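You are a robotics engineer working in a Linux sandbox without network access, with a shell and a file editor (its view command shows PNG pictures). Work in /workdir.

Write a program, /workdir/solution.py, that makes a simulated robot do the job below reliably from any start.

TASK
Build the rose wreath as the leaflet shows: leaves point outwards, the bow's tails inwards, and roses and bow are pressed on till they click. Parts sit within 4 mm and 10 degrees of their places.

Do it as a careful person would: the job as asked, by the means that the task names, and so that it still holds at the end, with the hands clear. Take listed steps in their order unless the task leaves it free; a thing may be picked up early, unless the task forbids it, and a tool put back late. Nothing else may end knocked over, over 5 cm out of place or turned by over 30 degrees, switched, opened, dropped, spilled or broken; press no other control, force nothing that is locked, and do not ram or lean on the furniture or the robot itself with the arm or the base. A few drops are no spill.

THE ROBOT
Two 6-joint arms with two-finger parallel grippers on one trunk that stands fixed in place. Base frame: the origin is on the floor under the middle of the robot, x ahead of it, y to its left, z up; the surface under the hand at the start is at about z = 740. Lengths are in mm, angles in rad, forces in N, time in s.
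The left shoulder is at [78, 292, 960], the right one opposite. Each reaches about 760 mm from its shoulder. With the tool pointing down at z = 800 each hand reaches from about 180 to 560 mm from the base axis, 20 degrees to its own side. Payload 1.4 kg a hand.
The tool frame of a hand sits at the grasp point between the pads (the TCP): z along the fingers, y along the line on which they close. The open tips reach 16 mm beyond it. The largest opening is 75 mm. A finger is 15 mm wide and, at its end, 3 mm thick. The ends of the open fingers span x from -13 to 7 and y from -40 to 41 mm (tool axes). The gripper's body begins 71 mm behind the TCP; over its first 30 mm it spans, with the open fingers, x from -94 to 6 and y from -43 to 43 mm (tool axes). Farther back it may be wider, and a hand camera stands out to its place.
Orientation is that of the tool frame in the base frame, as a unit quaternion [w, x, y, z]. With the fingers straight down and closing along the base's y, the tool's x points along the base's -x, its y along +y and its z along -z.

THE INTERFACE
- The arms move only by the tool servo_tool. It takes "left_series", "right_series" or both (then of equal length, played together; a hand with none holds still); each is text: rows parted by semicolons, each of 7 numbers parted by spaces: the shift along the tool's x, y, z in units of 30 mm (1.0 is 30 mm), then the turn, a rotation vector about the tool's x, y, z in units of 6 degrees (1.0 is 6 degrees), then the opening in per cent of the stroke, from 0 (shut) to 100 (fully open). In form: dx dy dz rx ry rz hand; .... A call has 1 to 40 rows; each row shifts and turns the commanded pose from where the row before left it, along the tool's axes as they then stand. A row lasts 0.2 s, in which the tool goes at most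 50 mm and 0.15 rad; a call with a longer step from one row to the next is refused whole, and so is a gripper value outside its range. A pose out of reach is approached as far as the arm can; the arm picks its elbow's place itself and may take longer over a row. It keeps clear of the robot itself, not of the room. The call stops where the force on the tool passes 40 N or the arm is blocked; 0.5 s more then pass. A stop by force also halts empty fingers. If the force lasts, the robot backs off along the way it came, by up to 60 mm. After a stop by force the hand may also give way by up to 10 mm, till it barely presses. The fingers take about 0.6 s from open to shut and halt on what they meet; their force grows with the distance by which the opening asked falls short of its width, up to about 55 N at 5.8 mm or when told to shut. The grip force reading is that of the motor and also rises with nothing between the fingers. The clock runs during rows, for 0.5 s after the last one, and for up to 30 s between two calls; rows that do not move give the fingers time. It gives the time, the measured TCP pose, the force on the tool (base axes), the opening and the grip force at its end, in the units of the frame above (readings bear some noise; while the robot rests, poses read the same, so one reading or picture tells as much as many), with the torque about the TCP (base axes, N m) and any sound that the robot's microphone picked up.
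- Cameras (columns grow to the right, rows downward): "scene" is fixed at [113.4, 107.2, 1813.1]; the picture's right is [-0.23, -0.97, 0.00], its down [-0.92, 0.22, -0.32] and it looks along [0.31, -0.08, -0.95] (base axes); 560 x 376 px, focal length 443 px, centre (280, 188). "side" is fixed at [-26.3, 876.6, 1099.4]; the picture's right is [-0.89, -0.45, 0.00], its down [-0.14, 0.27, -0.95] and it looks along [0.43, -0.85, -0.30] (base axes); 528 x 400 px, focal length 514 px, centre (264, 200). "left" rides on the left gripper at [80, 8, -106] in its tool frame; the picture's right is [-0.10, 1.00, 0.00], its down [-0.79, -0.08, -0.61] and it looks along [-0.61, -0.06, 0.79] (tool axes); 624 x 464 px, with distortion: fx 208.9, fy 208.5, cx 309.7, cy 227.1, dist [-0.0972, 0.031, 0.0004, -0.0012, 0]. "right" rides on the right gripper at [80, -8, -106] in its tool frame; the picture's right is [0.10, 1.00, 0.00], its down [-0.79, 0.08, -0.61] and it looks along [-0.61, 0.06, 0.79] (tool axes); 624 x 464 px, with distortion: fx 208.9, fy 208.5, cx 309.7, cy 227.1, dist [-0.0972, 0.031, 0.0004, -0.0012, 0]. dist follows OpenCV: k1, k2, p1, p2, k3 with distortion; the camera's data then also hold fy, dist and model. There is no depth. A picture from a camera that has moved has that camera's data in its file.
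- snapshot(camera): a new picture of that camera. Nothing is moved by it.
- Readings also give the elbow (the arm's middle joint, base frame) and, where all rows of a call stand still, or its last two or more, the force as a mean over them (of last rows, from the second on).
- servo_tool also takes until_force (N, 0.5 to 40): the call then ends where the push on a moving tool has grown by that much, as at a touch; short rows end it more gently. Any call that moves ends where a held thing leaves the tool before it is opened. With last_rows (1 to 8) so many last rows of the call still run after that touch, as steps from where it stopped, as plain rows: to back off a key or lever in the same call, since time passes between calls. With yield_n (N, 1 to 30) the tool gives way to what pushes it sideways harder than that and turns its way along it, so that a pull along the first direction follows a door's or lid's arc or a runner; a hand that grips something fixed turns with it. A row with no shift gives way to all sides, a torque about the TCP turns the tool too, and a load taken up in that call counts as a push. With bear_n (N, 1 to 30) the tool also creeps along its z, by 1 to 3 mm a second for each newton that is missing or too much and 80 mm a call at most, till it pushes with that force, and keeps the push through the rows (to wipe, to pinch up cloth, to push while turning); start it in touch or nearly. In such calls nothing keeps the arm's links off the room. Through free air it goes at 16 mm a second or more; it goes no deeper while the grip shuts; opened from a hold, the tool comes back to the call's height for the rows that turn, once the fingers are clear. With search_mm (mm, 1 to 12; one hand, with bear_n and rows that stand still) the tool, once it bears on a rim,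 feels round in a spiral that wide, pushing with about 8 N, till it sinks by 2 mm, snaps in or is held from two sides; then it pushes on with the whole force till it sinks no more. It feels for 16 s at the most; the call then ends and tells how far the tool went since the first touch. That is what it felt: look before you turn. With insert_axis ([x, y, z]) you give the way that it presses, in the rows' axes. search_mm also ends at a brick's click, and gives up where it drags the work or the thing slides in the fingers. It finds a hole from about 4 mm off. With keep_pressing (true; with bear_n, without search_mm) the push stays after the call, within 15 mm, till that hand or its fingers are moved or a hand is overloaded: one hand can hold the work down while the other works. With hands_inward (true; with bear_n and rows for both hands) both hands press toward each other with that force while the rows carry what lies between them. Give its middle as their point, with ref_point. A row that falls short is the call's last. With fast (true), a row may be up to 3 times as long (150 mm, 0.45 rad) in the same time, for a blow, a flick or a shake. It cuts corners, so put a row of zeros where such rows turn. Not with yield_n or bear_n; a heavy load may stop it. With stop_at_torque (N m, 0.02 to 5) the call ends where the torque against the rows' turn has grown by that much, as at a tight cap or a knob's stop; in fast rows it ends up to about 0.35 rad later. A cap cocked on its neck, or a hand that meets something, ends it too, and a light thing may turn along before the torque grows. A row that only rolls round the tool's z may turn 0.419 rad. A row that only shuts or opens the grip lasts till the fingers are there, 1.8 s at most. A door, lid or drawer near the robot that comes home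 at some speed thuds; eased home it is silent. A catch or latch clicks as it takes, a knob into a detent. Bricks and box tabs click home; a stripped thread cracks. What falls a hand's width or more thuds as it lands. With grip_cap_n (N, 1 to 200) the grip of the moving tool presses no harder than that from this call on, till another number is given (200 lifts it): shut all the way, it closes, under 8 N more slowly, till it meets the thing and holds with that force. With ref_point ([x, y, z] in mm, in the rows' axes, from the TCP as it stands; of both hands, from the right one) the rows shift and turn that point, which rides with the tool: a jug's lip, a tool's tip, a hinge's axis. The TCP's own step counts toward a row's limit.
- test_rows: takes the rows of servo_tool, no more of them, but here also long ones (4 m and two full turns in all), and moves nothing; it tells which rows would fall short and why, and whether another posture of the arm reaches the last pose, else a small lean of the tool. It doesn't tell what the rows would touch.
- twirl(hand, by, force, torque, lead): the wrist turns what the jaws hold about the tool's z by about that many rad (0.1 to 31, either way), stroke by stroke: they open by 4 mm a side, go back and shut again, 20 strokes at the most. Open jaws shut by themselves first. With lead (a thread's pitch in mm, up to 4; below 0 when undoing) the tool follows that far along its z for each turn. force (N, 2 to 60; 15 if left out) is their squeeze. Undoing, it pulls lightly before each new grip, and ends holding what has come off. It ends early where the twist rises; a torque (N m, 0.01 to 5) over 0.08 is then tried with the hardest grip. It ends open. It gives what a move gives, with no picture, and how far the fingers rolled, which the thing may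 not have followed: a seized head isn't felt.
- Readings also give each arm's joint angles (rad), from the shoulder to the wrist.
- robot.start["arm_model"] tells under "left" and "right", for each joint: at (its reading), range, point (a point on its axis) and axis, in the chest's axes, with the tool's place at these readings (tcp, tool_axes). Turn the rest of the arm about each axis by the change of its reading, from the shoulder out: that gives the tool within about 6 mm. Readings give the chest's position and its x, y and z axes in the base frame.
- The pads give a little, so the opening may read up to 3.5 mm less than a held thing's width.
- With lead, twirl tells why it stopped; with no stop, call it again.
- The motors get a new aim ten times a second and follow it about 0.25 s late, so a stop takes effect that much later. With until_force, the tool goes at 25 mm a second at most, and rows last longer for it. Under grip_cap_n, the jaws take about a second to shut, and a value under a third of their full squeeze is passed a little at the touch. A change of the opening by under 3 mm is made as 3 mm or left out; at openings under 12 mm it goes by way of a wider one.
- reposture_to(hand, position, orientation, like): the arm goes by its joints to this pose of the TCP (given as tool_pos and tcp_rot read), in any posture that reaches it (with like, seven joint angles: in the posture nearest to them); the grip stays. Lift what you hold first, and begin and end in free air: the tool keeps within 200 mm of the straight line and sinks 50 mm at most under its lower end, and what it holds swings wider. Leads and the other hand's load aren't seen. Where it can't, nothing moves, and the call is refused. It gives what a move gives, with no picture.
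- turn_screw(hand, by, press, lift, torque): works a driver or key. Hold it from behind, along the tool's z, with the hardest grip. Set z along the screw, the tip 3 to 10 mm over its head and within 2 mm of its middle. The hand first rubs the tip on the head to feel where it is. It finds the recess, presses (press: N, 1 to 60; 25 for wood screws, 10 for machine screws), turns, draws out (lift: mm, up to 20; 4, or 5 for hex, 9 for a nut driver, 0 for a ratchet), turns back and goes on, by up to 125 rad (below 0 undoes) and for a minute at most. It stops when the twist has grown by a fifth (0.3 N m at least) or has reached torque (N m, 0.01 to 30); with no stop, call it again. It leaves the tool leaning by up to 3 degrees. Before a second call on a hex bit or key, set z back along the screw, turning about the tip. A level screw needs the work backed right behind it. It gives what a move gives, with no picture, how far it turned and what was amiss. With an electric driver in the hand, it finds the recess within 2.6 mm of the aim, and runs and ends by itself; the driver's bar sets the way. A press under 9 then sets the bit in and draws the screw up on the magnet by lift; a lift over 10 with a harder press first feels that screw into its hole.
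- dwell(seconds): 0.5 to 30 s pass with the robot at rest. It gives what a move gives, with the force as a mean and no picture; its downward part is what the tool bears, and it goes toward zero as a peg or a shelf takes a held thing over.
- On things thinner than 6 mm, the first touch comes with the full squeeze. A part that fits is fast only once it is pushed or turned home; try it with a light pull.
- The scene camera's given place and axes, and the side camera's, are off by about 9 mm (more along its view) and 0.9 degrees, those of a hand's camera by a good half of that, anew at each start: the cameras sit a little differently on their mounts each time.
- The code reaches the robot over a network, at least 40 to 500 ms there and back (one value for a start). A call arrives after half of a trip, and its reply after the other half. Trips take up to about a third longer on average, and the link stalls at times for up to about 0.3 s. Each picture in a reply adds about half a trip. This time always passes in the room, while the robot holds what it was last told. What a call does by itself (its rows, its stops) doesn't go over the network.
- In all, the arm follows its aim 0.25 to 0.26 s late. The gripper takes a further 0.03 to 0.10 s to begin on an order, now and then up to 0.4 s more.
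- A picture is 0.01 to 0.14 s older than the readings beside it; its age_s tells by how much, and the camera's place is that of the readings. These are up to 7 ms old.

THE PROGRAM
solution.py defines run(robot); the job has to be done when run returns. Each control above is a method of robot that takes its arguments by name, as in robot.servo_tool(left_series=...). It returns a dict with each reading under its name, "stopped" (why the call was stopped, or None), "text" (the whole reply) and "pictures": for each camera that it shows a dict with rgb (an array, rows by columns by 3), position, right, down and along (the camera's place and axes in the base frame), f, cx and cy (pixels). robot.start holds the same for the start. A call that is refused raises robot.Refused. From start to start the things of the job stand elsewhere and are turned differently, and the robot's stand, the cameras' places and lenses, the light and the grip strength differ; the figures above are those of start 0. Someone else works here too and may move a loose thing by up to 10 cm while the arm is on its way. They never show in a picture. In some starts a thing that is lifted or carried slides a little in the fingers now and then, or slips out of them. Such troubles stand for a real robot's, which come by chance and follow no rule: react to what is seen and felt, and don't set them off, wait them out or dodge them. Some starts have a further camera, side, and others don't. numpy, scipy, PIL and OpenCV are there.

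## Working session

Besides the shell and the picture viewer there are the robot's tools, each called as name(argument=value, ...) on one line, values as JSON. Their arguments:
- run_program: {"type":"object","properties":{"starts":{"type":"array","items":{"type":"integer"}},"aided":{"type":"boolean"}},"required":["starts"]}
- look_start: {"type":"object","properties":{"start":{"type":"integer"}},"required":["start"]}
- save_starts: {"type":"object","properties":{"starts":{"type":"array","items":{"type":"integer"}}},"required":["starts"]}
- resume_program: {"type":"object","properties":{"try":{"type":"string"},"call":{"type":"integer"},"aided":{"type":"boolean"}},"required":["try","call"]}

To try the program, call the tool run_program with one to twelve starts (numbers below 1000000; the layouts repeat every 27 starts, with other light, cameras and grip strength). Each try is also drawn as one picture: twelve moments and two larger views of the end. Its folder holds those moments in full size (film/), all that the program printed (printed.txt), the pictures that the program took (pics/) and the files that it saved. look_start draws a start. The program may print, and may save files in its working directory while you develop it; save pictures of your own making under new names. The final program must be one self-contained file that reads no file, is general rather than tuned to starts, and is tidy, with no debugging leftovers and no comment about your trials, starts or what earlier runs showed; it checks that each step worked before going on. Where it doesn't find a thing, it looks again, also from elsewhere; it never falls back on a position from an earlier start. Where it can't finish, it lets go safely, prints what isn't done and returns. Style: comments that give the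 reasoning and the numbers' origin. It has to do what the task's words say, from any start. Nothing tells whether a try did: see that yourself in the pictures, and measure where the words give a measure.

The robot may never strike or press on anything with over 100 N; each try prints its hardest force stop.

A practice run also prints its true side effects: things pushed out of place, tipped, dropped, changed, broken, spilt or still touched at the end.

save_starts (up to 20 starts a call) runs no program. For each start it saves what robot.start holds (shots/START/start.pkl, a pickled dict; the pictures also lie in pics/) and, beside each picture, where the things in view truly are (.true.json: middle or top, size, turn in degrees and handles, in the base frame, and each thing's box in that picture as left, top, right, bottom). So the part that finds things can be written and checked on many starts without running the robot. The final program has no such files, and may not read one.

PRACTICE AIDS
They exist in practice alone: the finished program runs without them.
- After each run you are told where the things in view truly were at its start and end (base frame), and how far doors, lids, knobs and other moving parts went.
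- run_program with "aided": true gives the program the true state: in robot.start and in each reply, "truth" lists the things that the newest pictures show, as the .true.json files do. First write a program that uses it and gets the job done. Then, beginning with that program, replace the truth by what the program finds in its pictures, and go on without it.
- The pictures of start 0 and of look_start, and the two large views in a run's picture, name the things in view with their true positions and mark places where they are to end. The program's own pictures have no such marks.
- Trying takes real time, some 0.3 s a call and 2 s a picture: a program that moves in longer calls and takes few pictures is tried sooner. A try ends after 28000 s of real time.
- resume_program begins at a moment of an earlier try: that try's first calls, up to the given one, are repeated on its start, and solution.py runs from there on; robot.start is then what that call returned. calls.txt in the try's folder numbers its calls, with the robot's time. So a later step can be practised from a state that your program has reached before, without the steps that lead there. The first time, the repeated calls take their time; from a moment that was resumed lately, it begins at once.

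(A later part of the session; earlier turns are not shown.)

```bash
cd /workdir && cat src/a_base.py src/d_shapes.py
```

```text
import contextlib
import copy
import functools
import itertools
import re

import cv2
import numpy as np
from scipy.linalg import block_diag
from scipy.spatial.distance import cdist
from scipy.spatial.transform import Rotation

def say(*a): pass  #DEV
def mark(*a, **k): pass  #DEV
def note(*a): pass  #DEV
def checkpoint(*a): pass  #DEV
# Lengths are in mm and angles in rad; a pose is a 4x4 matrix.
DEG = np.pi / 180
UP = np.array([0.0, 0.0, 1.0])
TABLE, BOARD_TOP = 740.0, 754.0
RANDOM = np.random.default_rng(0)
TOOL_DOWN = np.diag([-1.0, 1.0, -1.0])  # fingers straight down, closing along the base's y


# ---------------------------------------------------------------- geometry

def rot(vector):
    return cv2.Rodrigues(np.asarray(vector, float))[0]


def rotvec(R):
    return Rotation.from_matrix(R).as_rotvec()


def rot_x(angle):
    return rot([angle, 0, 0])


def rot_y(angle):
    return rot([0, angle, 0])


def rot_z(angle):
    return rot([0, 0, angle])


def pose(R=None, p=(0, 0, 0)):
    T = np.eye(4)
    if R is not None:
        T[:3, :3] = R
    T[:3, 3] = p
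    return T


def inv(T):
    return pose(T[:3, :3].T, -T[:3, :3].T @ T[:3, 3])


def apply(T, points):
    return np.asarray(points, float) @ T[:3, :3].T + T[:3, 3]


def shifted(T, offset):
    return pose(T[:3, :3], T[:3, 3] + offset)


def unit(v):
    return v / np.maximum(np.linalg.norm(v, axis=-1, keepdims=True), 1e-9)


def wrap(angle):
    return (angle + np.pi) % (2 * np.pi) - np.pi


def gap(A, B):
    """Distance and angle between two poses."""
    return np.linalg.norm(A[:3, 3] - B[:3, 3]), np.linalg.norm(rotvec(A[:3, :3].T @ B[:3, :3]))


def nudge(T, move, pivot):
    """Turn a pose about a pivot by move[3:], then shift it by move[:3]."""
    R = rot(move[3:])
    return pose(R, pivot - R @ pivot + move[:3]) @ T


def twist(A, B, pivot):
    """The move that nudges A into B."""
    D = B @ inv(A)
    return np.r_[apply(D, pivot) - pivot, rotvec(D[:3, :3])]


def screws(axes, points, pivot):
    """The moves at a pivot that unit turns about some axes make, as columns."""
    return np.vstack([np.cross(axes, pivot - points).T, np.transpose(axes)])


def freedoms(T, pivot):
    """The moves at a pivot that unit shifts along, and unit turns about, a frame's own axes make."""
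    return np.hstack([np.vstack([T[:3, :3], np.zeros((3, 3))]), screws(T[:3, :3].T, T[:3, 3], pivot)])


def small(move):
    return pose(rot(move[3:]), move[:3])


def heading_of(T):
    return np.arctan2(T[1, 0], T[0, 0])


def tilt_of(T):
    return np.arccos(np.clip(T[..., 2, 2], -1, 1))


def between(A, B, share):
    turn = rot(rotvec(B[:3, :3] @ A[:3, :3].T) * share)
    return pose(turn @ A[:3, :3], A[:3, 3] + share * (B[:3, 3] - A[:3, 3]))


def line(A, B, step):
    """Poses from A (left out) to B, at most a step and 0.12 rad apart."""
    distance, angle = gap(A, B)
    count = int(max(distance / step, angle / 0.12)) + 1
    return np.array([between(A, B, (i + 1) / count) for i in range(count)])


class Kinematics:
    """One arm: a yaw joint, three parallel pitch joints, a sideways wrist joint and a roll."""

    JOINTS = [0, 1, 3, 4, 5, 6]  # the third of the seven readings is always zero
    SQUARE = np.array([0, 0, 1, 1, 1, 0]) * np.pi / 2  # arm straight ahead, tool straight down

    def __init__(self, model, chest):
        self.at = np.array(model["at"])[self.JOINTS]
        self.points = np.array(model["point"])[self.JOINTS] + chest
        self.axes = unit(np.array(model["axis"])[self.JOINTS])
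        self.tool = pose(Rotation.from_matrix(np.array(model["tool_axes"]).T).as_matrix(), np.array(model["tcp"]) + chest)
        self.low, self.high = np.array(model["range"])[self.JOINTS].T
        # Restate the arm in its square posture, in which the inverse has a closed form.
        tool, self.points, axes = self.chain(self.SQUARE)
        self.at, self.axes, self.tool = self.SQUARE, np.round(axes), pose(TOOL_DOWN, tool[:3, 3])
        self.signs = self.axes.sum(1)
        self.foot = self.points[0, :2]
        wrist = np.array([self.points[5, 0], self.foot[1], self.points[4, 2]])
        self.wrist_in_tool = apply(inv(self.tool), wrist)
        plane = np.c_[self.points[1:4, 0] - self.foot[0], self.points[1:4, 2]]
        self.shoulder = plane[0]
        self.links = np.array([plane[1] - plane[0], plane[2] - plane[1], [wrist[0] - self.foot[0], wrist[2]] - plane[2]])

    def chain(self, q):
        """The tool's pose, and a point on and the direction of each joint's axis."""
        T, points, axes = np.eye(4), [], []
        for point, axis, angle in zip(self.points, self.axes, q - self.at):
            points.append(apply(T, point))
            axes.append(T[:3, :3] @ axis)
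            R = rot(axis * angle)
            T = T @ pose(R, point - R @ point)
        return T @ self.tool, np.array(points), np.array(axes)

    def forward(self, q):
        return self.chain(q)[0]

    def jacobian(self, q):
        T, points, axes = self.chain(q)
        return screws(axes, points, T[:3, 3])

    def inverse(self, T):
        """Joint angles for one pose or a stack of them; where it is too short, the arm is stretched out."""
        R, p = T[..., :3, :3], T[..., :3, 3]
        wrist = p + R @ self.wrist_in_tool
        dx, dy = wrist[..., 0] - self.foot[0], wrist[..., 1] - self.foot[1]
        azimuth = np.arctan2(dy, dx)
        c, s = np.cos(azimuth)[..., None], np.sin(azimuth)[..., None]
        M = R @ TOOL_DOWN
        row_x, row_y, row_z = c * M[..., 0, :] + s * M[..., 1, :], c * M[..., 1, :] - s * M[..., 0, :], M[..., 2, :]
        lean = -np.arcsin(np.clip(row_y[..., 2], -1, 1))
        pitch = np.arctan2(row_x[..., 2], row_z[..., 2])
        roll = np.arctan2(row_y[..., 0], row_y[..., 1])
        lengths = np.linalg.norm(self.links, axis=1)
        rests = np.arctan2(self.links[:, 0], self.links[:, 1])
        out = np.hypot(dx, dy) - lengths[2] * np.sin(rests[2] + pitch) - self.shoulder[0]
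        up = wrist[..., 2] - lengths[2] * np.cos(rests[2] + pitch) - self.shoulder[1]
        bend = np.arccos(np.clip((out ** 2 + up ** 2 - lengths[0] ** 2 - lengths[1] ** 2) / (2 * lengths[0] * lengths[1]), -1, 1))
        upper = np.arctan2(out, up) - np.arctan2(lengths[1] * np.sin(bend), lengths[0] + lengths[1] * np.cos(bend))
        first, second = upper - rests[0], bend - rests[1] + rests[0]
        return np.stack([azimuth, first, second, pitch - first - second, lean, roll], -1) * self.signs + self.at

    def margin(self, q):
        """How far the joints are from their stops, and the elbow from 0.3 rad short of stretched out; at -0.1 either is used up."""
        stretched = self.at[2] - np.arctan2(*self.links[1]) + np.arctan2(*self.links[0])
        stops = np.minimum(q - self.low, self.high - q).min(-1)
        return np.minimum(np.minimum(stops, 4 * stops - 0.18), (q[..., 2] - stretched - 0.3) / 2)

    def reaches(self, q):
        return self.margin(q).min() > -0.11
# ---------------------------------------------------------------- the things

def prism(material, *layers):
    """A closed mesh over convex polygons with equally many corners."""
    n, points, faces = len(layers[0]), np.vstack(layers).astype(float), []
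    top = len(points) - n
    for low in range(0, top, n):
        for i in range(n):
            a, b = low + i, low + (i + 1) % n
            faces += [[a, b, b + n], [a, b + n, a + n]]
    for i in range(1, n - 1):
        faces += [[0, i + 1, i], [top, top + i, top + i + 1]]
    faces = np.array(faces)
    outward = (np.cross(points[faces[:, 0]], points[faces[:, 1]]) * points[faces[:, 2]]).sum() > 0
    return material, points, faces if outward else faces[:, ::-1]


def at_height(points, z):
    return np.c_[np.array(points), np.full(len(points), z)]


def circle(radius, z, corners=12, middle=(0, 0)):
    angles = np.arange(corners) * 2 * np.pi / corners
    return at_height(np.c_[np.cos(angles), np.sin(angles)] * radius + middle, z)


def block(material, low, high):
    corners = [[low[0], low[1]], [high[0], low[1]], [high[0], high[1]], [low[0], high[1]]]
    return prism(material, at_height(corners, low[2]), at_height(corners, high[2]))


def polar(radius, degrees, ahead=0.0):
    return (rot_z(degrees * DEG) @ [radius, ahead, 0])[:2]


# All sizes were measured from close pictures of the parts.  An arc's frame is at the middle of the ring, on the
# underside, with the arc across its x: the dovetail is at -45 degrees, the socket at +45.
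RING_IN, RING_OUT, RING_MID, RING_TOP = 63.0, 97.2, 80.0, 13.6
PEG_TOP, SLOT_RADIUS, TAB = 21.6, 87.0, 11.3
PEGS = {"looped": [0.0], "plain": [-23.1, 23.1]}
SLOTS = {"looped": [-28.2, 28.2], "plain": [0.0]}
BOARD_HALF = np.array([130.2, 115.3])


def arc_pieces(kind, covered=()):
    depth, pieces = 11.9, []
    rims = [[polar(np.sqrt(r * r - depth ** 2), 45, -depth)] + [polar(r, a) for a in (21.6, 8.6, -8.3, -21.2, -45)]
            for r in (RING_IN, RING_OUT)]
    for i in range(5):
        (near, far), ends = rims[0][i:i + 2], [np.arctan2(y, x) / DEG for x, y in rims[1][i:i + 2]]
        corners = [near] + [polar(RING_OUT, a) for a in np.linspace(*ends, 5)] + [far]
        pieces.append(prism("green", at_height(corners, 0), at_height(corners, RING_TOP)))

    def dovetail(chamfer, z):
        neck, head, length = 5.0 - chamfer, 8.5 - 1.5 * chamfer, 12.2 - chamfer
        return at_height([polar(RING_MID + u, -45, -v) for u, v in ((-neck, 0), (neck, 0), (head, length), (-head, length))], z)

    pieces.append(prism("green", dovetail(1, 0), dovetail(0, 1.5), dovetail(0, RING_TOP - 1.5), dovetail(1, RING_TOP)))
    for side, radius, rim in ((-1, RING_IN, rims[0]), (1, RING_OUT, rims[1])):
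        jaw = [polar(radius, 45), polar(RING_MID + side * 5.65, 45), polar(RING_MID + side * 9.55, 45, -depth), rim[0]]
        pieces.append(prism("green", at_height(jaw, 0), at_height(jaw, RING_TOP)))
    for angle in set(PEGS[kind]) - set(covered):
        layers = ((2.85, RING_TOP), (2.85, PEG_TOP - 1), (1.85, PEG_TOP))
        pieces.append(prism("brass", *(circle(r, z, 12, polar(RING_MID, angle)) for r, z in layers)))
    for angle in SLOTS[kind]:
        corners = [polar(SLOT_RADIUS + 1.75 * u, angle, 3.55 * v) for u, v in ((-1, -1), (1, -1), (1, 1), (-1, 1))]
        pieces.append(("dark", at_height(corners, RING_TOP + 0.02), [[0, 1, 2], [0, 2, 3]]))
    if kind == "looped":
        turn = np.linspace(-2.7, 2.7, 15)
        pieces.append(sheet("red", [at_height(np.c_[113 + 17 * np.cos(turn), 11.2 * np.sin(turn)], z) for z in (5, 12)]))
    return pieces


def sheet(material, grid):
    """An open mesh over a grid of points."""
    rows, columns = np.shape(grid)[:2]
    corners = [i * columns + j for i in range(rows - 1) for j in range(columns - 1)]
    faces = [face for a in corners for face in ([a, a + columns, a + columns + 1], [a, a + columns + 1, a + 1])]
    return material, np.reshape(grid, (-1, 3)), faces


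def leaf_pieces():
    """The frame is where the tab meets the collar, z up the stem and x towards the blades' tips."""
    pieces = [block("black", [-1.2, -2.95, -TAB], [1.2, 2.95, 0]), block("black", [-1.5, -3.45, 0], [1.5, 3.45, 8.5])]
    s = np.array([0, 0.08, 0.2, 0.34, 0.5, 0.66, 0.8, 0.92, 1])
    half = 9.39 * np.abs(np.sin(np.pi * s ** 0.85)) ** 0.83 + np.where(s == 0, 1.5, 0.15)
    rib = 7.49 + 27.25 * s - 16.24 * s * s + 1.59 * s * (1 - s) * (1 - 2 * s)
    blade = np.stack([np.c_[48.16 * s, k * half - 4 * s * (1 - s), rib + 0.14 * abs(k) * half] for k in (-1, 0, 1)], 1)
    blade = blade @ rot_z(0.32).T + [-1.07, 1.66, 0]
    return pieces + [sheet("green", blade * [1, side, 1]) for side in (-1, 1)]


def rose_pieces(colour):
    """The frame is at the mouth of the socket, z up through the flower."""
    profile = ((12.9, 7.6), (17.0, 15), (22.5, 19.3), (17.9, 27), (12.3, 30))
    return [prism("green", circle(13.1, 0, 20), circle(13.1, 7.6, 20)), prism(colour, *(circle(r, z, 20) for r, z in profile))]


def bow_pieces():
    """The frame is at the mouth of the socket, z up, the tails towards -x."""
    knot = [(-6.8, 8), (-9.7, 18), (-6.8, 27), (0, 28), (6.8, 27), (9.7, 18), (6.8, 8)]
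    loop = [(3, 16.8), (24.9, 8.4), (29.3, 11.1), (31.3, 16.5), (29.3, 22.7), (24.9, 25.8)]
    tail = [(-5.6, 2.9, 13.7, 4.6), (-18.4, 9.3, 13.6, 5.8), (-32.2, 16.2, 9.6, 7.3), (-46, 23, 13, 8.7)]
    pieces = [prism("red", circle(12.9, 0, 20), circle(12.9, 8, 20)), prism("red", *([[x, y, z] for x, z in knot] for y in (-7, 7)))]
    for side in (-1, 1):
        pieces.append(prism("red", *([[k * (3.4 + 0.276 * y), side * y, z] for y, z in loop] for k in (-1, 1))))
        pieces.append(sheet("red", [[[x + 0.42 * k * w, side * (y + 0.92 * k * w), z] for k in (-1, 1)] for x, y, z, w in tail]))
    return pieces


SHAPES = {"looped": Shape(arc_pieces("looped")), "plain": Shape(arc_pieces("plain")), "leaf": Shape(leaf_pieces(), 1.5),
          "orange": Shape(rose_pieces("orange")), "white": Shape(rose_pieces("white")), "bow": Shape(bow_pieces())}
BOARD = Shape([block("grey", [*-BOARD_HALF, 0], [*BOARD_HALF, BOARD_TOP - TABLE])], spacing=6)


@functools.lru_cache
def dressed(kind, roses):
    """An arc with roses, each given as its colour and angle.  They hide the pegs, and in their stead show how the ring is turned."""
    seated = [(material, points + [*polar(RING_MID, angle), RING_TOP], faces) for colour, angle in roses for material, points, faces in rose_pieces(colour)]
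    return Shape(arc_pieces(kind, [angle for _, angle in roses]) + seated)


def finger_piece(side):
    """One finger of a shut gripper in the tool frame: at each z its back, front, inner face and outer rib."""
    layers = ((12.8, -3.9, 6.6, 0.0, 2.8), (4, -13.2, 6.1, 0.1, 4.4), (-20, -34.3, 8.2, 1.3, 8.1),
              (-45, -56.2, 6.4, 2.8, 21.0), (-63.7, -94.4, 9.1, 3.1, 24.1))
    return prism("black", *(at_height(np.array([[back, inner], [front, inner], [front, outer], [back, inner + 2]]) * [1, side], z)
                            for z, back, front, inner, outer in layers))


def fingers(width):
    return [(material, points + [0, side * width / 2, 0], faces)
            for side in (-1, 1) for material, points, faces in [finger_piece(side)]]


@functools.lru_cache(maxsize=8)
def hand_shape(width):
    """What a hand hides in a picture: the fingers, the rail and the body."""
    half = max(50, width / 2 + 27)
    return Shape(fingers(width) + [block("black", [-95, -half, -85], [10, half, -57]),
                                   block("black", [-80, -35, -200], [-10, 35, -85])], spacing=50)
```

```bash
cd /workdir && cat src/c_vision.py
```

```text
# ---------------------------------------------------------------- pictures

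PAINTS = ("green", "red", "orange", "white")
ROUGH, FINE = (8, 5, 3, 2, 2), (5, 3, 2, 2)  # how far from an outline edges are looked for, in pixels, round by round


def ramp(x, zero, one):
    return np.clip((x - zero) / (one - zero), 0, 1)


def camera_pose(picture):
    axes = np.array([picture["right"], picture["down"], picture["along"]]).T
    return pose(Rotation.from_matrix(axes).as_matrix(), picture["position"])


def sample(image, pixels):
    """An image's values between its pixels."""
    flat = np.reshape(pixels, (-1, 2)).astype(np.float32)
    width = min(max(len(flat), 1), 4096)
    padded = np.resize(flat, (len(flat) // width + 1, width, 2))
    values = cv2.remap(image, padded, None, cv2.INTER_LINEAR, borderMode=cv2.BORDER_REPLICATE)
    return values.reshape(-1, *image.shape[2:])[:len(flat)].reshape(np.shape(pixels)[:-1] + image.shape[2:]).astype(np.float32)


class View:
    """One picture, the pose of its camera, and how much each pixel looks like each material."""

    def __init__(self, picture, T=None, wood=None, board=0.0):
        self.picture, self.rgb = picture, picture["rgb"]
        self.size = np.array(self.rgb.shape[1::-1])
        self.focal = np.array([picture["f"], picture.get("fy", picture["f"])])
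        self.centre = np.array([picture["cx"], picture["cy"]])
        self.dist = np.array(picture.get("dist", [0] * 5), float)
        self.T = camera_pose(picture) if T is None else T
        self.hidden = np.zeros(self.rgb.shape[:2], np.uint8)
        # Log colour ratios do not change with brightness; the bare table top sets their zero, which removes the cast.
        log = np.log(cv2.GaussianBlur(self.rgb.astype(np.float32), (0, 0), 0.6) + 5)
        tint = np.dstack([log[..., 0] - log[..., 1], log[..., 2] - log[..., 1], log[..., 1]])
        if wood is None:  # a third or more of the table before the robot is bare, and only a few parts on it are yellower
            pixels, seen = self.sees(at_height(grid(np.arange(300, 650, 10), np.arange(-480, 500, 10)), TABLE))
            samples = sample(tint, pixels[seen])[:, :2]
            wood = np.median(samples[np.argsort(samples @ [-1, 1])[:len(samples) * 2 // 5]], 0)
        table = (np.hypot(tint[..., 0] - wood[0], tint[..., 1] - wood[1]) < 0.14) & (tint[..., 2] > 4.2)
        self.wood = np.median(tint[table, :2], 0) if table.mean() > 0.03 else wood
        self.tint = ((tint - np.r_[self.wood, 0].astype(np.float32)) * 4096).astype(np.int16)
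        self.board = board  # how much bluer than the table a board is
        self.paints = {}

    def like(self, names, pixels):
        """For each material named, how much these pixels look like it, from 0 to 1."""
        red, blue, light = np.moveaxis(sample(self.tint, pixels) / 4096, -1, 0)
        green = lambda: ramp(red + 0.45 * np.clip(blue, 0, 1), -0.12, -0.36)
        grey = lambda: ramp(blue, 0.12, 0.26) * ramp(np.abs(red + 0.2), 0.3, 0.17) * ramp(light, 3.3, 3.9)
        rules = {
            "green": green,
            "orange": lambda: ramp(red, 0.15, 0.45) * ramp(blue, -0.1, -0.5),
            "red": lambda: ramp(red, 0.3, 0.7) * ramp(blue, -0.1, 0.15),
            "grey": grey,
            "white": lambda: grey() * ramp(blue - red - self.board, -0.025, -0.07),
            "wood": lambda: ramp(np.hypot(red, blue), 0.22, 0.12),
            "table": lambda: ramp(np.hypot(red, blue), 0.16, 0.08),  # the same, for its sunny and shady parts alike, but strictly
            "brass": lambda: ramp(red - blue, -0.25, 0.3),
            # The rest only serve to find edges along a row of pixels.
            "black": lambda: -light,
            "greens": lambda: green() * (1 + ramp(red, -0.7, -1.15)),  # a leaf's is deeper than an arc's
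            "dark": lambda: ramp(light - light.max(-1, keepdims=True), -0.25, -0.7),
            "any": lambda: np.stack([(blue - red) / 0.16, light / 0.9, red / 0.5], -1)}
        return [rules[name]() for name in names]

    def board_tints(self, points):
        """How much bluer than the table the grey at these points is."""
        pixels, seen = self.sees(points)
        red, blue, _ = sample(self.tint, pixels).T / 4096
        return (blue - red)[seen & (self.like(["grey"], pixels)[0] > 0.9)]

    def paint(self, name):
        """The same for the whole picture, from 0 to 255."""
        if name not in self.paints:
            self.paints[name] = (255 * self.like([name], np.indices(self.size).T)[0]).astype(np.uint8)
        return self.paints[name]

    def pixels(self, local):
        """Pixels of points given in the camera's own frame."""
        xy = local[..., :2] / np.maximum(local[..., 2:], 1.0)
        x, y = xy[..., 0], xy[..., 1]
        r2 = np.minimum(x * x + y * y, 6.0)
        k1, k2, p1, p2, _ = self.dist
        bent = xy * (1 + r2 * (k1 + k2 * r2))[..., None]
        bent += np.stack([2 * p1 * x * y + p2 * (r2 + 2 * x * x), p1 * (r2 + 2 * y * y) + 2 * p2 * x * y], -1)
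        return bent * self.focal + self.centre

    def project(self, points):
        return self.pixels((np.asarray(points, float) - self.T[:3, 3]) @ self.T[:3, :3])

    def rays(self, pixels):
        K = np.array([[self.focal[0], 0, self.centre[0]], [0, self.focal[1], self.centre[1]], [0, 0, 1]])
        xy = cv2.undistortPointsIter(np.reshape(pixels, (-1, 1, 2)).astype(float), K, self.dist, None, None,
                                     (cv2.TERM_CRITERIA_COUNT, 20, 0))[:, 0]
        return unit(np.c_[xy, np.ones(len(xy))] @ self.T[:3, :3].T)

    def on_plane(self, pixels, height):
        rays = self.rays(pixels)
        return self.T[:3, 3] + rays * ((height - self.T[2, 3]) / np.minimum(rays[:, 2:], -1e-3))

    def inside(self, pixels, border=2):
        return ((pixels > border) & (pixels < self.size - 1 - border)).all(-1)

    def shows(self, pixels, border=2):
        return self.inside(pixels, border) & (sample(self.hidden, pixels) == 0)

    def sees(self, points):
        """The pixels of points, and whether the picture shows them."""
        local = (np.asarray(points, np.float32) - self.T[:3, 3].astype(np.float32)) @ self.T[:3, :3].astype(np.float32)
        pixels = self.pixels(local)
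        return pixels, self.shows(pixels) & (local[..., 2] > 20)

    def behind(self, things):
        """A copy in which these shapes, each with its pose, count as hidden."""
        view, cover = copy.copy(self), np.zeros_like(self.hidden)
        for shape, T in things:
            shape.draw(self, T, cover, value=255)
        view.hidden = self.hidden | cv2.dilate(cover, cv2.getStructuringElement(cv2.MORPH_ELLIPSE, (5, 5)))
        return view


def thin(points, spacing):
    return points[np.unique(np.round(points / spacing), axis=0, return_index=True)[1]]


class Shape:
    """A rigid thing as triangle meshes, each of one material, from which its outline in any view follows."""

    def __init__(self, pieces, spacing=2.0):
        self.materials = sorted({material for material, _, _ in pieces})
        self.convex = len(pieces) == 1
        offsets = np.cumsum([0] + [len(points) for _, points, _ in pieces])
        self.vertices = np.vstack([points for _, points, _ in pieces]).astype(float)
        self.faces = np.vstack([np.array(faces) + offset for (_, _, faces), offset in zip(pieces, offsets)])
        self.face_material = np.concatenate([[self.materials.index(m)] * len(faces) for m, _, faces in pieces])
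        self.inlaid = np.isin(np.array(self.materials)[self.face_material], ["brass", "dark"])  # always seen on top
        self.painted = np.isin(np.array(self.materials)[self.face_material], PAINTS)
        corners = self.vertices[self.faces]
        self.middles = corners.mean(1)
        crossed = np.cross(corners[:, 1] - corners[:, 0], corners[:, 2] - corners[:, 0])
        self.normals, self.areas = unit(crossed), np.linalg.norm(crossed, axis=1) / 2
        sides = {}
        for face, triangle in enumerate(self.faces):
            for a, b in zip(triangle, np.roll(triangle, 1)):
                sides.setdefault((min(a, b), max(a, b)), []).append(face)
        marks = []  # points along every edge that can be an outline: an open border or a fold
        for (a, b), faces in sides.items():
            if len(faces) == 1 or self.normals[faces[0]] @ self.normals[faces[1]] < 0.9999:
                count = max(1, round(np.linalg.norm(self.vertices[a] - self.vertices[b]) / spacing))
                marks += [(a, b, (i + 0.5) / count, faces[0], faces[-1]) for i in range(count)]
        a, b, share, first, second = (np.array(column) for column in zip(*marks))
        along = self.vertices[b] - self.vertices[a]
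        self.marks, self.mark_faces = self.vertices[a] + along * share[:, None], np.c_[first, second]
        self.tangents = unit(along)
        self.lengths = np.linalg.norm(along, axis=1) / np.maximum(1, np.round(np.linalg.norm(along, axis=1) / spacing))
        self.middle = (self.vertices.min(0) + self.vertices.max(0)) / 2

    def surface(self):
        """Points about 1.5 mm apart all over the faces."""
        points = [self.vertices]
        for a, b, c in self.vertices[self.faces]:
            count = int(max(np.linalg.norm(b - a), np.linalg.norm(c - a))) + 1
            u, v = np.mgrid[:count + 1, :count + 1].reshape(2, -1, 1) / count
            points.append((a + u * (b - a) + v * (c - a))[(u + v)[:, 0] < 1.001])
        return thin(np.vstack(points), 1.5)

    def sparse(self):
        return thin(self.surface, 5.0)

    def size(self):
        return np.linalg.norm(self.sparse - self.middle, axis=1).mean()

    def corners(self):
        """The corners of the coloured faces, and from each the way into the thing."""
        corners = thin(self.vertices[np.unique(self.faces[self.painted])], 6)
        return corners, unit(np.array([self.surface[np.linalg.norm(self.surface - corner, axis=1) < 6].mean(0) - corner for corner in corners]))

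    def spots(self):
        """For each coloured material, points spread evenly over its faces."""
        areas = self.areas * self.painted
        faces = np.searchsorted(np.cumsum(areas), (np.arange(70) + 0.5) / 70 * areas.sum())
        points = np.einsum("nk,nki->ni", np.random.default_rng(0).dirichlet([0.7] * 3, 70), self.vertices[self.faces[faces]])
        return {self.materials[m]: points[self.face_material[faces] == m] for m in np.unique(self.face_material[faces])}

    def draw(self, view, T, image, corner=(0, 0), scale=1.0, value=None):
        """Paint the shape, far faces first; a pixel gets its material's number, counted from 1."""
        local = apply(inv(view.T) @ T, self.vertices)
        pixels = np.clip((view.pixels(local) - corner) * scale * 16, -1e5, 1e5).round().astype(np.int32)[self.faces]
        depth = np.linalg.norm(local, axis=1)[self.faces].mean(1)
        order = np.argsort(self.inlaid * 1000.0 - depth)
        for face in order[(local[:, 2] > 5)[self.faces[order]].all(1)]:
            cv2.fillConvexPoly(image, pixels[face], value or int(self.face_material[face]) + 1, cv2.LINE_8, 4)
        return image

    def outline(self, view, T):
        """Visible outline marks: their numbers, pixels, outward normals and materials."""
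        to_camera = inv(view.T) @ T
        eye = inv(to_camera)[:3, 3]
        facing = (((eye - self.middles) * self.normals).sum(1) > 0)[self.mark_faces]
        chosen = np.flatnonzero((facing[:, 0] != facing[:, 1]) | (self.mark_faces[:, 0] == self.mark_faces[:, 1]))
        local = apply(to_camera, self.marks[chosen])
        pixels = view.pixels(local)
        seen = view.inside(pixels) & (local[:, 2] > 15)
        chosen, local, pixels = chosen[seen], local[seen], pixels[seen]
        if not len(chosen):
            return chosen, pixels, pixels, chosen
        faces = self.mark_faces[chosen, 0]
        tangents = self.tangents[chosen]
        along = unit(view.pixels(local + 0.1 * tangents @ to_camera[:3, :3].T) - pixels)
        normals = along[:, ::-1] * [1, -1]
        inward = unit(self.middles[faces] - self.marks[chosen]) @ to_camera[:3, :3].T
        normals *= -np.sign(((view.pixels(local + 0.1 * inward) - pixels) * normals).sum(1))[:, None]
        materials = self.face_material[faces]
        if self.convex:
            return chosen, pixels, normals, materials
        corner, scale = pixels.min(0) - 4, 3.0
        image = self.draw(view, T, np.zeros(((pixels.max(0) + 4 - corner) * scale).astype(int)[::-1], np.uint8), corner, scale)
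        inner, outer = (image[tuple(((pixels + step * normals - corner) * scale).round().astype(int).T[::-1])] for step in (-0.4, 1.0))
        seen = (inner == materials + 1) & (outer != inner)
        return chosen[seen], pixels[seen], normals[seen], materials[seen]


def find_edges(view, material, pixels, normals, reach):
    """Along each normal, the offset in pixels at which the material ends, and how clearly it does."""
    steps = np.arange(-reach - 3, reach + 3.01, 0.5)
    lines = pixels[:, None] + steps[:, None] * normals[:, None]
    values, = view.like([{"white": "any", "green": "greens"}.get(material, material)], lines)  # white hardly differs from a board
    total = np.cumsum(np.concatenate([0 * values[:, :1], values], 1), 1)
    inner, outer = (total[:, 6:-7] - total[:, :-13]) / 6, (total[:, 13:] - total[:, 7:-6]) / 6
    drop = inner - outer if values.ndim == 2 else np.minimum(np.linalg.norm(inner - outer, axis=2), 1.2) * 0.8
    best = np.argmax(drop * np.exp(-0.5 * (steps[6:-6] / reach) ** 2), 1)
    rows = np.arange(len(best))
    offset, clear = steps[6:-6][best], drop[rows, best]
    # The exact edge is where the colours just inside and just outside are mixed half and half.
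    across = np.arange(-2.5, 2.51, 0.5)
    for _ in range(2):
        colours = sample(view.rgb, pixels[:, None] + (offset[:, None] + across)[..., None] * normals[:, None])
        outside, deep, near = colours[:, -3:].mean(1), colours[:, :3].mean(1), colours[:, 2:5].mean(1)
        inside = np.where((((near - outside) ** 2 - (deep - outside) ** 2).sum(1) > 0)[:, None], near, deep)  # a stem is only two pixels wide
        contrast = ((inside - outside) ** 2).sum(1)
        mix = ((colours - outside[:, None]) * (inside - outside)[:, None]).sum(2) / np.maximum(contrast, 1)[:, None]
        offset = offset + np.clip(np.clip(mix[:, 2:-2], -0.1, 1.1).sum(1) * 0.5 - 1.75, -1, 1)
    found = pixels + offset[:, None] * normals
    free = view.shows(found, 3) & view.shows(pixels)
    return offset, ramp(clear, 0.2, 0.55) * ramp(np.sqrt(contrast), 6, 25) * free, free


def match(view, shape, T, reach):
    """Compare a shape's outline with a picture.

    Gives for each mark its place, the gradient (pixels per mm) of its move along the normal, the offset to the
    edge found, that edge's clearness, the mark's length in pixels and whether nothing hides it."""
    chosen, pixels, normals, materials = shape.outline(view, T)
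    offsets, clear, free = np.zeros(len(chosen)), np.zeros(len(chosen)), np.zeros(len(chosen), bool)
    for number in np.unique(materials):
        own = materials == number
        offsets[own], clear[own], free[own] = find_edges(view, shape.materials[number], pixels[own], normals[own], reach)
    points = apply(T, shape.marks[chosen])
    moves = (view.project(points + 0.05 * np.eye(3)[:, None]) - pixels) / 0.05
    lengths = np.linalg.norm(np.einsum("kni,nk->ni", moves, shape.tangents[chosen] @ T[:3, :3].T), axis=1) * shape.lengths[chosen]
    return points, (moves * normals).sum(2).T, offsets, clear, lengths, free


class Guess:
    """A shape's pose while it is being fitted, with the covariance of its move about a pivot away from the expected pose."""

    def __init__(self, shape, T, spread, views=(), pivot=None, trust=None, expected=None):
        self.shape, self.T, self.stiffness = shape, T, np.linalg.inv(spread)
        self.expected = T if expected is None else expected
        self.pivot = apply(T, shape.middle) if pivot is None else pivot
        self.views, self.trust = [copy.copy(view) for view in views], trust
        self.met, self.shown = np.zeros((2, len(views)))  # outline in each picture, in pixels: on an edge, and in all

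    @property
    def surprise(self):
        """How far it lies from the expected pose, in standard deviations."""
        move = twist(self.expected, self.T, self.pivot)
        return np.sqrt(move @ self.stiffness @ move)

    @property
    def share(self):
        return self.met.sum() / max(self.shown.sum(), 10)

    @property
    def best_share(self):
        """The same in the picture that shows the most of it; others may show it edge on, or against its own colour."""
        return self.met.max() / max(self.shown[self.met.argmax()], 10)


def fit(guesses, reaches, doubts=(), ties=()):
    """Move shapes till their outlines lie on the edges in their pictures, which all have in the same order.

    With doubts, one covariance for each picture, the cameras move too.  A tie is the numbers of two shapes with the same
    pivot, a frame on each and the covariance of the one in the other.  Gives what the pictures tell of the moves."""
    cameras = [Guess(None, view.T, doubt, pivot=view.T[:3, 3]) for view, doubt in zip(guesses[0].views, doubts)]
    unknowns = guesses + cameras
    places = np.arange(6 * len(unknowns)).reshape(-1, 6)
    for reach in reaches:
        told, g = np.zeros((places.size, places.size)), np.zeros(places.size)
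        for own, guess in zip(places, guesses):
            for number, view in enumerate(guess.views):
                points, moves, offsets, clear, lengths, free = match(view, guess.shape, guess.T, reach)
                lengths = np.minimum(lengths, 6) * (guess.trust(apply(inv(guess.T), points)) if guess.trust else 1)
                J, where = np.c_[moves, np.cross(points - guess.pivot, moves)], own
                if cameras:
                    J, where = np.c_[J, -moves, np.cross(moves, points - cameras[number].pivot)], np.r_[own, places[len(guesses) + number]]
                # Marks within some 20 pixels of each other err alike, hence the small weight of one pixel's length.
                weights = 0.05 * lengths * clear / ((reach / 4) ** 2 + offsets ** 2)
                told[np.ix_(where, where)] += J.T @ (J * weights[:, None])
                g[where] += J.T @ (weights * offsets)
                guess.met[number], guess.shown[number] = lengths * clear @ np.exp(-0.5 * offsets ** 2), lengths @ free
        for i, j, first, second, play in ties:
            A, B, pivot = guesses[i].T @ first, guesses[j].T @ second, guesses[i].pivot
            weight, J = np.linalg.inv(freedoms(A, pivot) @ play @ freedoms(A, pivot).T), np.zeros((6, places.size))
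            J[:, places[i]], J[:, places[j]] = np.eye(6), -np.eye(6)
            told, g = told + J.T @ weight @ J, g + J.T @ weight @ twist(A, B, pivot)
        g += np.concatenate([each.stiffness @ twist(each.T, each.expected, each.pivot) for each in unknowns])
        for each, move in zip(unknowns, np.linalg.solve(told + block_diag(*(each.stiffness for each in unknowns)), g)[places]):
            each.T = nudge(each.T, move, each.pivot)
        for guess in guesses:
            for view, camera in zip(guess.views, cameras):
                view.T = camera.T
    return told


def loose(shift, turn):
    """A covariance from the spreads of shift and turn, each one number or three."""
    return np.diag(np.r_[np.ones(3) * shift, np.ones(3) * turn] ** 2)
```

```bash
cd /workdir && cat src/i_wreath.py; sed -n '58,$p' src/j_fitting.py
```

```text
# ---------------------------------------------------------------- the wreath

# The leaves' tips reach to 133 mm from the ring's middle; more is cleared, as the ring slides while it is built.
WREATH_RADIUS, PLACE_RADIUS = 135.0, 146.0
# The middles of the dovetail (towards the quarter before) and of the socket (towards the next one), on an arc.
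# A joint can be pulled 2 mm apart; they coincide when it is half way.
JOINTS = {way: pose(rot_z(45 * way * DEG), [*polar(RING_MID, 45 * way, 0.5 * way - 6), 0]) for way in (-1, 1)}
JOINT_PLAY = loose([0.4, 0.7, 0.3], [0.01, 0.01, 0.02])


class Seat:
    """Where one part belongs: its quarter of the ring, counted anticlockwise from the loop, and its pose on that arc."""

    def __init__(self, kind, quarter, radius=None, degrees=0.0):
        self.kind, self.quarter, self.degrees, self.part = kind, quarter, degrees, None
        self.access = None  # the arm that filled it, that arm's opening, and its tool's pose from here
        self.local = np.eye(4) if radius is None else pose(rot_z(degrees * DEG), [*polar(radius, degrees), RING_TOP])


def leaflet():
    """The leaflet's steps.  A leaf's x points outwards; so does the bow's, which turns its tails inwards."""
    plain = (1, 2, 3)
    return {"the looped arc": [Seat("looped", 0)],
            "the two side arcs": [Seat("plain", 1), Seat("plain", 3)],
            "the last arc": [Seat("plain", 2)],
            "the five leaves": [Seat("leaf", 0, SLOT_RADIUS, angle) for angle in SLOTS["looped"]]
            + [Seat("leaf", quarter, SLOT_RADIUS) for quarter in plain],
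            "the orange roses": [Seat("orange", quarter, RING_MID, PEGS["plain"][0]) for quarter in plain],
            "the white roses": [Seat("white", quarter, RING_MID, PEGS["plain"][1]) for quarter in plain],
            "the bow": [Seat("bow", 0, RING_MID)]}


def flattened(T):
    return lying([*T[:2, 3], heading_of(T)])


def sharp_edged(points):
    """On a dressed arc, the petals' outline is less exact than the rest."""
    return np.where(points[:, 2] > PEG_TOP + 0.1, 0.3, 1)


def distances(part, places):
    """How near a part comes to each of some places on the table."""
    return np.linalg.norm(apply(part.T, part.shape.sparse)[:, None, :2] - places, axis=2).min(0)


class Wreath:
    """What has been built so far, and where it lies."""

    def __init__(self, bench):
        self.bench, self.steps, self.site = bench, leaflet(), None
        self.seats = sum(self.steps.values(), [])

    @property
    def arcs(self):
        return {seat.quarter: seat.part for seat in self.seats if seat.part and seat.kind in ARCS}

    @property
    def frame(self):
        return self.arcs[0].T if self.arcs else self.site

    def undone(self):
        return [name for name, seats in self.steps.items() if not all(seat.part for seat in seats)]

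    def neighbours(self, quarter):
        return {way: self.arcs[(quarter + way) % 4] for way in (-1, 1) if (quarter + way) % 4 in self.arcs}

    def place(self, seat):
        """A seat's pose; that of an arc follows from its neighbours."""
        if seat.kind not in ARCS and seat.quarter in self.arcs:
            return self.arcs[seat.quarter].T @ seat.local
        options = [arc.T @ JOINTS[-way] @ inv(JOINTS[way]) for way, arc in self.neighbours(seat.quarter).items()]
        options = options or [self.frame @ pose(rot_z(seat.quarter * np.pi / 2))]
        return between(options[0], options[-1], 0.5) @ seat.local

    def holds(self, seat, T):
        """Whether a part with this pose sits in a seat, with some of the allowed 4 mm and 10 degrees to spare."""
        middle, place = pose(None, SHAPES[seat.kind].middle), self.place(seat)
        say("    holds", seat.kind, seat.quarter, (inv(place @ middle) @ T @ middle)[:3, 3], rotvec((inv(place) @ T)[:3, :3]) / DEG)  #DEV
        if seat.kind in ARCS:
            # The looped arc may lie anywhere near the place that was chosen, and an arc can swing by 3 degrees in a joint.
            joints = [gap(T @ JOINTS[way], arc.T @ JOINTS[-way]) for way, arc in self.neighbours(seat.quarter).items()]
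            flat = tilt_of(T) < 3 * DEG and abs((T @ middle)[2, 3] - TABLE - middle[2, 3]) < 3.2
            return flat and gap(T, place)[0] < 12 and all(distance < 3.2 and angle < 5 * DEG for distance, angle in joints)
        distance, angle = gap(T @ middle, place @ middle)
        return distance < 3.2 and (tilt_of(T) if seat.kind in ROSES else angle) < 8 * DEG

    def fill(self, seat, part):
        T = part.T
        seat.part, part.seat, part.host = part, seat, None if seat.kind in ARCS else self.arcs[seat.quarter]
        part.T = flattened(T) if seat.kind in ARCS else T

    def empty(self, seat):
        part, T = seat.part, seat.part.T
        seat.part = part.seat = part.host = None
        part.T = T

    def choose_site(self):
        """A place between the boards, well within both arms' reach, from which few parts have to be cleared away."""
        boards, ground = self.bench.calibration.boards, self.bench.ground
        places = grid(np.arange(350, boards[:, 0].mean() + 70, 6), np.arange(boards[1, 1], boards[0, 1], 6))
        # An arm serves all seats well from up to 440 mm, and not at all from 500 mm.
        stretches = np.sort(np.maximum(cdist(places, [arm.kin.foot for arm in self.bench.arms]) - 430, 0), 1)
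        # A finger at the ring's outside needs 119 mm to a board; an arc that overhangs the table's edge would tip when pressed.
        crowded, overhanging = 119 - Heights(ground.top, True).room(places, TABLE), RING_OUT + 8 - ground.room(places, TABLE)
        costs = stretches @ [0.2, 0.04] + 0.5 * np.maximum(crowded, 0) + np.maximum(overhanging, 0)
        for part in self.bench.parts:
            costs += (part.kind != "looped") * (distances(part, places) < PLACE_RADIUS) * (1 + 2 * part.setbacks)
        self.site = lying([*places[costs.argmin()], 0])

    def fit_ring(self, views, part, T, spread, reaches, expected):
        """Fit a part and the arcs together; gives the part's guess, the arcs' poses and the share of their outline that is found.

        The last camera is taken as exact, so that everything comes out as that arm reckons, whatever its small errors."""
        bench, middle = self.bench, self.frame[:3, 3]
        arcs = {quarter: arc for quarter, arc in self.arcs.items() if arc is not part}
        roses = [seat for seat in self.seats if seat.kind in ROSES and seat.part not in (None, part)]
        views = [view.behind(bench.around(middle, part, *arcs.values(), *(seat.part for seat in roses), radius=240)) for view in views]
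        ring = [(dressed(arc.kind, tuple((seat.kind, seat.degrees) for seat in roses if seat.quarter == quarter)), arc.T) for quarter, arc in arcs.items()]
        # One arc on another makes no edge to go by.
        hiding = ring if part.kind in ARCS else [(seat.part.shape, seat.part.T) for seat in roses]
        guesses = [Guess(part.shape, T, spread, [view.behind(hiding) for view in views], expected=expected)]
        for number, (shape, known) in enumerate(ring):
            others = [view.behind([(part.shape, T)] + ring[:number] + ring[number + 1:]) for view in views]
            guesses.append(Guess(shape, flattened(known), loose([4, 4, 1.5], [0.005, 0.005, 0.04]), others, middle, sharp_edged))
        numbers = {quarter: number + 1 for number, quarter in enumerate(arcs)}
        ties = [(numbers[k], numbers[(k + 1) % 4], JOINTS[1], JOINTS[-1], JOINT_PLAY) for k in numbers if (k + 1) % 4 in numbers]
        fit(guesses, reaches, [loose(2, 0.004)] * (len(views) - 1) + [loose(0.01, 1e-5)], ties)
        share = sum(guess.met.sum() for guess in guesses[1:]) / max(sum(guess.shown.sum() for guess in guesses[1:]), 10) if arcs else 1
        moved = [twist(arc.T, guess.T, arc.middle)[[0, 1, 2]].round(1) for arc, guess in zip(arcs.values(), guesses[1:])]  #DEV
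        say("    measure", (twist(T, guesses[0].T, apply(T, part.shape.middle)) / ([1] * 3 + [DEG] * 3)), guesses[0].met.round(), guesses[0].shown.round(), "ring %.2f" % share, *moved)  #DEV
        mark(guesses[0].views, "measure", (part.kind, guesses[0].T), *[(arc.kind, guess.T) for arc, guess in zip(arcs.values(), guesses[1:])])  #DEV
        return guesses[0], {arc: guess.T for arc, guess in zip(arcs.values(), guesses[1:])}, share

    def shift(self, poses, move=np.eye(4)):
        for arc, T in poses.items():
            arc.T = move @ T

    def measure(self, views, part, T, spread, reaches, expected=None):
        """Measure a part against the ring, and bring the ring up to date, also where it has slid as a whole."""
        best, known = self.fit_ring(views, part, T, spread, reaches, expected), {arc: arc.T for arc in self.arcs.values()}
        if best[2] < 0.5:
            for move in self.slides([view.behind([(part.shape, T)]) for view in views]):
                self.shift(known, move)
                best = max(best, self.fit_ring(views, part, T, spread, ROUGH, expected), key=lambda fitted: fitted[2])
            self.shift(known)
        if best[2] < 0.4:
            raise Trouble("the wreath is not seen")
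        self.shift(best[1])
        return best[0]

    def slides(self, views):
        """Moves that the wreath may have made, going by its colours; these tell little of its turn."""
        middle, best, spread = self.frame[:3, 3], np.zeros((1, 3)), np.array([50, 50, 0.2])
        for blur in (8, 5, 3, 1.5, 0):
            trials = best[RANDOM.integers(len(best), size=1500)] + RANDOM.normal(size=(1500, 3)) * spread
            R = Rotation.from_rotvec(np.outer(trials[:, 2], UP)).as_matrix()
            moves = stack(R, middle - R @ middle + trials * [1, 1, 0])
            scores = sum(cover(seat.part.shape, views, middle, blur)(moves @ seat.part.T) for seat in self.seats if seat.part)
            best, spread = trials[np.argsort(0.2 * np.abs(trials[:, 2]) - scores)[:10]], spread / 2.5
        return [nudge(np.eye(4), np.r_[best[0, :2], 0, 0, 0, best[0, 2] + turn * DEG], middle) for turn in (0, -5, 5, -10, 10)]

    def confirm(self, seat, part, views):
        """Whether some pictures show a part in a seat; the first fit may only serve to find the ring."""
        for _ in range(2):
            guess = self.measure(views, part, self.place(seat), loose(2, 0.06), ROUGH)
            if guess.best_share > 0.35 and self.holds(seat, guess.T):
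                part.T = flattened(guess.T) if part.kind in ARCS else guess.T
                return True
        return False
    def arrive(self, T, points, later, force=0):
        """Carry the part to a pose over its seat, and have the other hand's camera watch some points of it from the side.

        That hand keeps clear of the part's later poses, of the command that presses it, and of the way back."""
        bench, arm, shape = self.bench, self.arm, self.part.shape
        bench.travel(arm, T @ inv(arm.hold))
        tools = np.array(later) @ inv(arm.hold)
        ahead = list(arm.posture(np.array([*tools, tools[-1] @ pose(None, [0, 0, -APPROACH])])))
        ahead.append(ahead[-2] + arm.strain(T[:3, 3], -force * UP))
        body = shape.sparse[np.linalg.norm(shape.sparse[:, None] - points, axis=2).min(1) > 16]
        screens = np.vstack([apply(T, body), apply(arm.tool, hand_shape(round(arm.width)).sparse)])
        watched, seated = apply(T, points), apply(self.wreath.place(self.seat), points)
        own = unit((arm.tool @ arm.eye)[:3, 3] - seated.mean(0))

        def wish(ways):
            return 2.5 * ((ways @ own) ** 2 + np.abs(ways[:, 2] - 0.5) + 2 * np.mean([screened(ways, point, screens) for point in watched], 0))

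        with contextlib.suppress(Trouble):  # one camera will do if it must
            self.witness = bench.stand(np.vstack([seated + 8 * UP, seated + 28 * UP]), wish, [bench.other(arm)], (215, 255, 290, 330, 390), ahead)
        say("   witness", *(np.round(x, 1) for x in (bench.last if self.witness else [])), "own", own)  #DEV
        self.gauge(1.5, ROUGH)
        arm.anchor = arm.hold

    def views(self):
        return [self.bench.snap(arm) for arm in (self.witness, self.arm) if arm]

    def gauge(self, doubt=0.7, reaches=FINE):
        """Measure the ring, and the part in the fingers, where it may have slid from its anchor by so many mm.

        Were the anchor moved each time, the part would creep along whichever way the pictures tell the least of."""
        arm, views, place = self.arm, self.views(), self.wreath.place(self.seat)
        guess = self.wreath.measure(views, self.part, self.now, slip(arm, doubt), reaches, arm.tool @ arm.anchor)
        if gap(place, self.wreath.place(self.seat))[0] > 20:
            raise Trouble("the wreath has been moved")
        slipped = guess.surprise > 3.5
        if guess.best_share < 0.45:
            T = held_pose(arm, guess.views).T
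            slipped = gap(T, guess.T)[0] > 2
            guess = self.wreath.measure(views, self.part, T, slip(arm, 1.5), ROUGH) if slipped else guess
        if guess.best_share < 0.3:
            raise Trouble("the %s is not seen in the fingers" % NAMES[self.part.kind])
        arm.hold = inv(arm.tool) @ guess.T
        say("      off anchor", twist(arm.tool @ arm.anchor, guess.T, guess.pivot) / ([1] * 3 + [DEG] * 3), "%.1f" % guess.surprise, slipped)  #DEV
        if slipped:
            arm.anchor = arm.hold

    def lower(self, target, point, above, below):
        """Sink a point of the part through its place in a pose, from some mm above to some mm below; target gives that pose."""
        arm = self.arm

        def miss():
            """Sideways from the way down, and in height."""
            way, offset = arm.swoop(apply(self.now, point)), apply(self.now, point) - apply(target(), point)
            return np.linalg.norm(offset - way * offset[2] / way[2]), offset[2]

        def start(height):
            way = arm.swoop(apply(target(), point))
            return shifted(target(), way * height / way[2]) @ inv(arm.hold)

        arm.go(start(above + 1), 1.2, 4)
        self.gauge()
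        arm.go(start(above), 0.6, 4, done=lambda: miss()[0] < 0.45 and -0.8 < miss()[1] - above < 2 and arm.near(start(above), 2))
        say("   over %.1f %.1f" % miss())  #DEV
        arm.sink(apply(self.now, point), miss()[1] + below)

    # ---- arcs

    def arc_pose(self, heights, pinned, offset):
        """The pose with its two joints at these heights over their places, one of them exactly over its own."""
        place, neighbours = self.wreath.place(self.seat), self.wreath.neighbours(self.seat.quarter)
        ends = {way: (neighbours[way].T @ JOINTS[-way] if way in neighbours else place @ JOINTS[way])[:3, 3] + heights[way] * UP for way in JOINTS}
        chord, own = unit(ends[1] - ends[-1]), (JOINTS[1] - JOINTS[-1])[:3, 3]
        R = rot_z(np.arctan2(chord[1], chord[0])) @ rot_y(-np.arcsin(chord[2])) @ rot_z(-np.arctan2(own[1], own[0]))
        return pose(R, ends[pinned] + offset - R @ JOINTS[pinned][:3, 3])

    def join_arc(self):
        """Lower the arc half way into one joint after the other, then right down.  An end that waits is kept clear by a tilt."""
        ways = waiting = list(self.wreath.neighbours(self.seat.quarter))
        joint = lambda way: self.wreath.neighbours(self.seat.quarter)[way].T @ JOINTS[-way]
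        height = lambda way: (self.now @ JOINTS[way] - joint(way))[2, 3] - RING_TOP
        place = self.wreath.place(self.seat)
        self.arrive(shifted(place, 28 * UP), np.array([JOINTS[way][:3, 3] + RING_TOP * UP for way in ways]), [place])
        for offset in offsets(5 + 4 * len(ways), 0.6):
            way = waiting[0]
            offset = offset - 0.5 * way * joint(way)[:3, 1]  # the dovetail is chamfered, but the arcs' ends are not
            heights = {way: RING_TOP - 0.5, -way: RING_TOP + (8 if -way in waiting else -8 if -way in ways else -0.5)}
            self.lower(lambda: self.arc_pose(heights, way, offset), JOINTS[way][:3, 3], 2.7, 5.3)
            self.gauge(1.0, ROUGH)
            say("   arc down", way, offset[:2], *[(inv(joint(w)) @ self.now @ JOINTS[w])[:3, 3] for w in ways], self.arm.force)  #DEV
            if -3.3 < height(way) < -1.6:  # on top of its neighbour it stays higher than this
                self.arm.sink((self.now @ JOINTS[way])[:3, 3], 4)
                self.gauge(1.0, ROUGH)
                say("   arc more", *[(inv(joint(w)) @ self.now @ JOINTS[w])[:3, 3] for w in ways], self.arm.force)  #DEV
            waiting = [each for each in ways if height(each) > -3.3]
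            if not waiting:
                return self.go(self.arc_pose({-1: -1, 1: -1}, way, 0), step=2, touching=True)
        raise Trouble("the arc does not go into its joint")

    # ---- leaves

    def plant_leaf(self, side):
        """The tab has only half a millimetre of play.  Tilted, its lowest corner finds the slot from 1.5 mm off,
        slides down into the slot's own corner and sinks by 3 mm; only then is it raised upright."""
        arm, mirror = self.arm, np.array([1, side, 1])
        corner, slot_corner = np.array([-1.2, -2.95 * side, -TAB]), np.array([-1.75, -3.55 * side, 0])

        def at(x, y, z, share=1.0):
            R = leaf_tilt(side, share)
            return self.wreath.place(self.seat) @ pose(R, slot_corner + mirror * [x, y, z] - R @ corner)

        def where():
            return (apply(inv(self.wreath.place(self.seat)) @ self.now, corner) - slot_corner) * mirror

        def push(force, *poses, onset=-1.0):
            """More than some 4 N would turn the leaf in the fingers; much more than 1 N sideways would drag it out again."""
            path = np.vstack([line(A @ inv(arm.hold), B @ inv(arm.hold), 0.8) for A, B in zip((self.now,) + poses, poses)])
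            strain = arm.strain(apply(self.now, corner), self.wreath.place(self.seat)[:3, :3] @ (mirror * force))
            arm.follow(arm.posture(path) + np.outer(ramp(np.arange(1, len(path) + 1) / len(path), onset, onset + 0.5), strain), touching=True)
            self.gauge(1.0, ROUGH)
            say("   leaf", force, where())  #DEV
            return where()

        self.arrive(at(2, 3.6, 18), np.array([[0, 0, -8.0], [0, 0, -2]]), [at(0, 0, -3), at(0, 0, -5, 0.5), at(0, 0, -TAB, 0)])
        for aim in offsets(10, 0.8) + [1.5, 2.1, -0.5]:
            self.lower(lambda: at(*aim), corner, 3, 3)
            x, y, z = where()
            say("   leaf over", aim[:2], where())  #DEV
            for force in (0.45, 0.8, 1.2):
                if -2.6 < z < 0.2 + 2 * (force < 0.5) and -1 < x < 3.8:
                    x, y, z = push([-0.45, -force, -1.8], at(x - 0.5, y - 1.5, z - 1.5))
            if z < -1.5:
                x, y, z = push([-0.2, -0.2, -2], *(at(x - 0.25 * k, y - 0.25 * k, z - 0.7 * k, 1 - k / 3) for k in (1, 2, 3)))
            for force in (1, 1.5, 2, 2.5):
                if -9 < z < -3:
                    x, y, z = push([0, 0, -force], at(x, y, -TAB - 1, 0), onset=0.5)
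            if z < -7:
                return
            self.go(shifted(self.now, (5 - z) * UP))
        raise Trouble("the leaf does not go into its slot")

    # ---- roses and bow

    def press_on(self, T):
        """Set the socket on the peg, where it sinks to a detent 2 mm short of home, and press till it clicks."""
        host = self.wreath.arcs[self.seat.quarter]
        local = inv(host.T) @ T
        at = lambda offset: shifted(host.T @ local, offset)
        height = lambda: (self.now - at(0))[2, 3]
        self.arrive(at(40 * UP), np.array([[0, 0, 3.0]]), [T], 32)  # from this height the hand's own camera still sees the peg
        self.arm.clicked = False
        for offset in offsets(7, 0.8):
            self.lower(lambda: at(offset + 6.5 * UP), np.zeros(3), 3.5, 4.5)
            say("   peg down", offset[:2], (self.now - at(0))[:3, 3], self.arm.force)  #DEV
            if 4.5 < height() < 6:  # on top of the peg it stays at 7 mm; this may be the socket's mouth
                self.arm.press(self.now[:3, 3], (6,))
                say("   peg pushed", (self.now - at(0))[:3, 3])  #DEV
            if height() <= 4.5:
                self.arm.press(self.now[:3, 3], (8, 14, 20, 26, 32))
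            if self.arm.clicked:
                return
        raise Trouble("the %s does not click on" % NAMES[self.part.kind])
```

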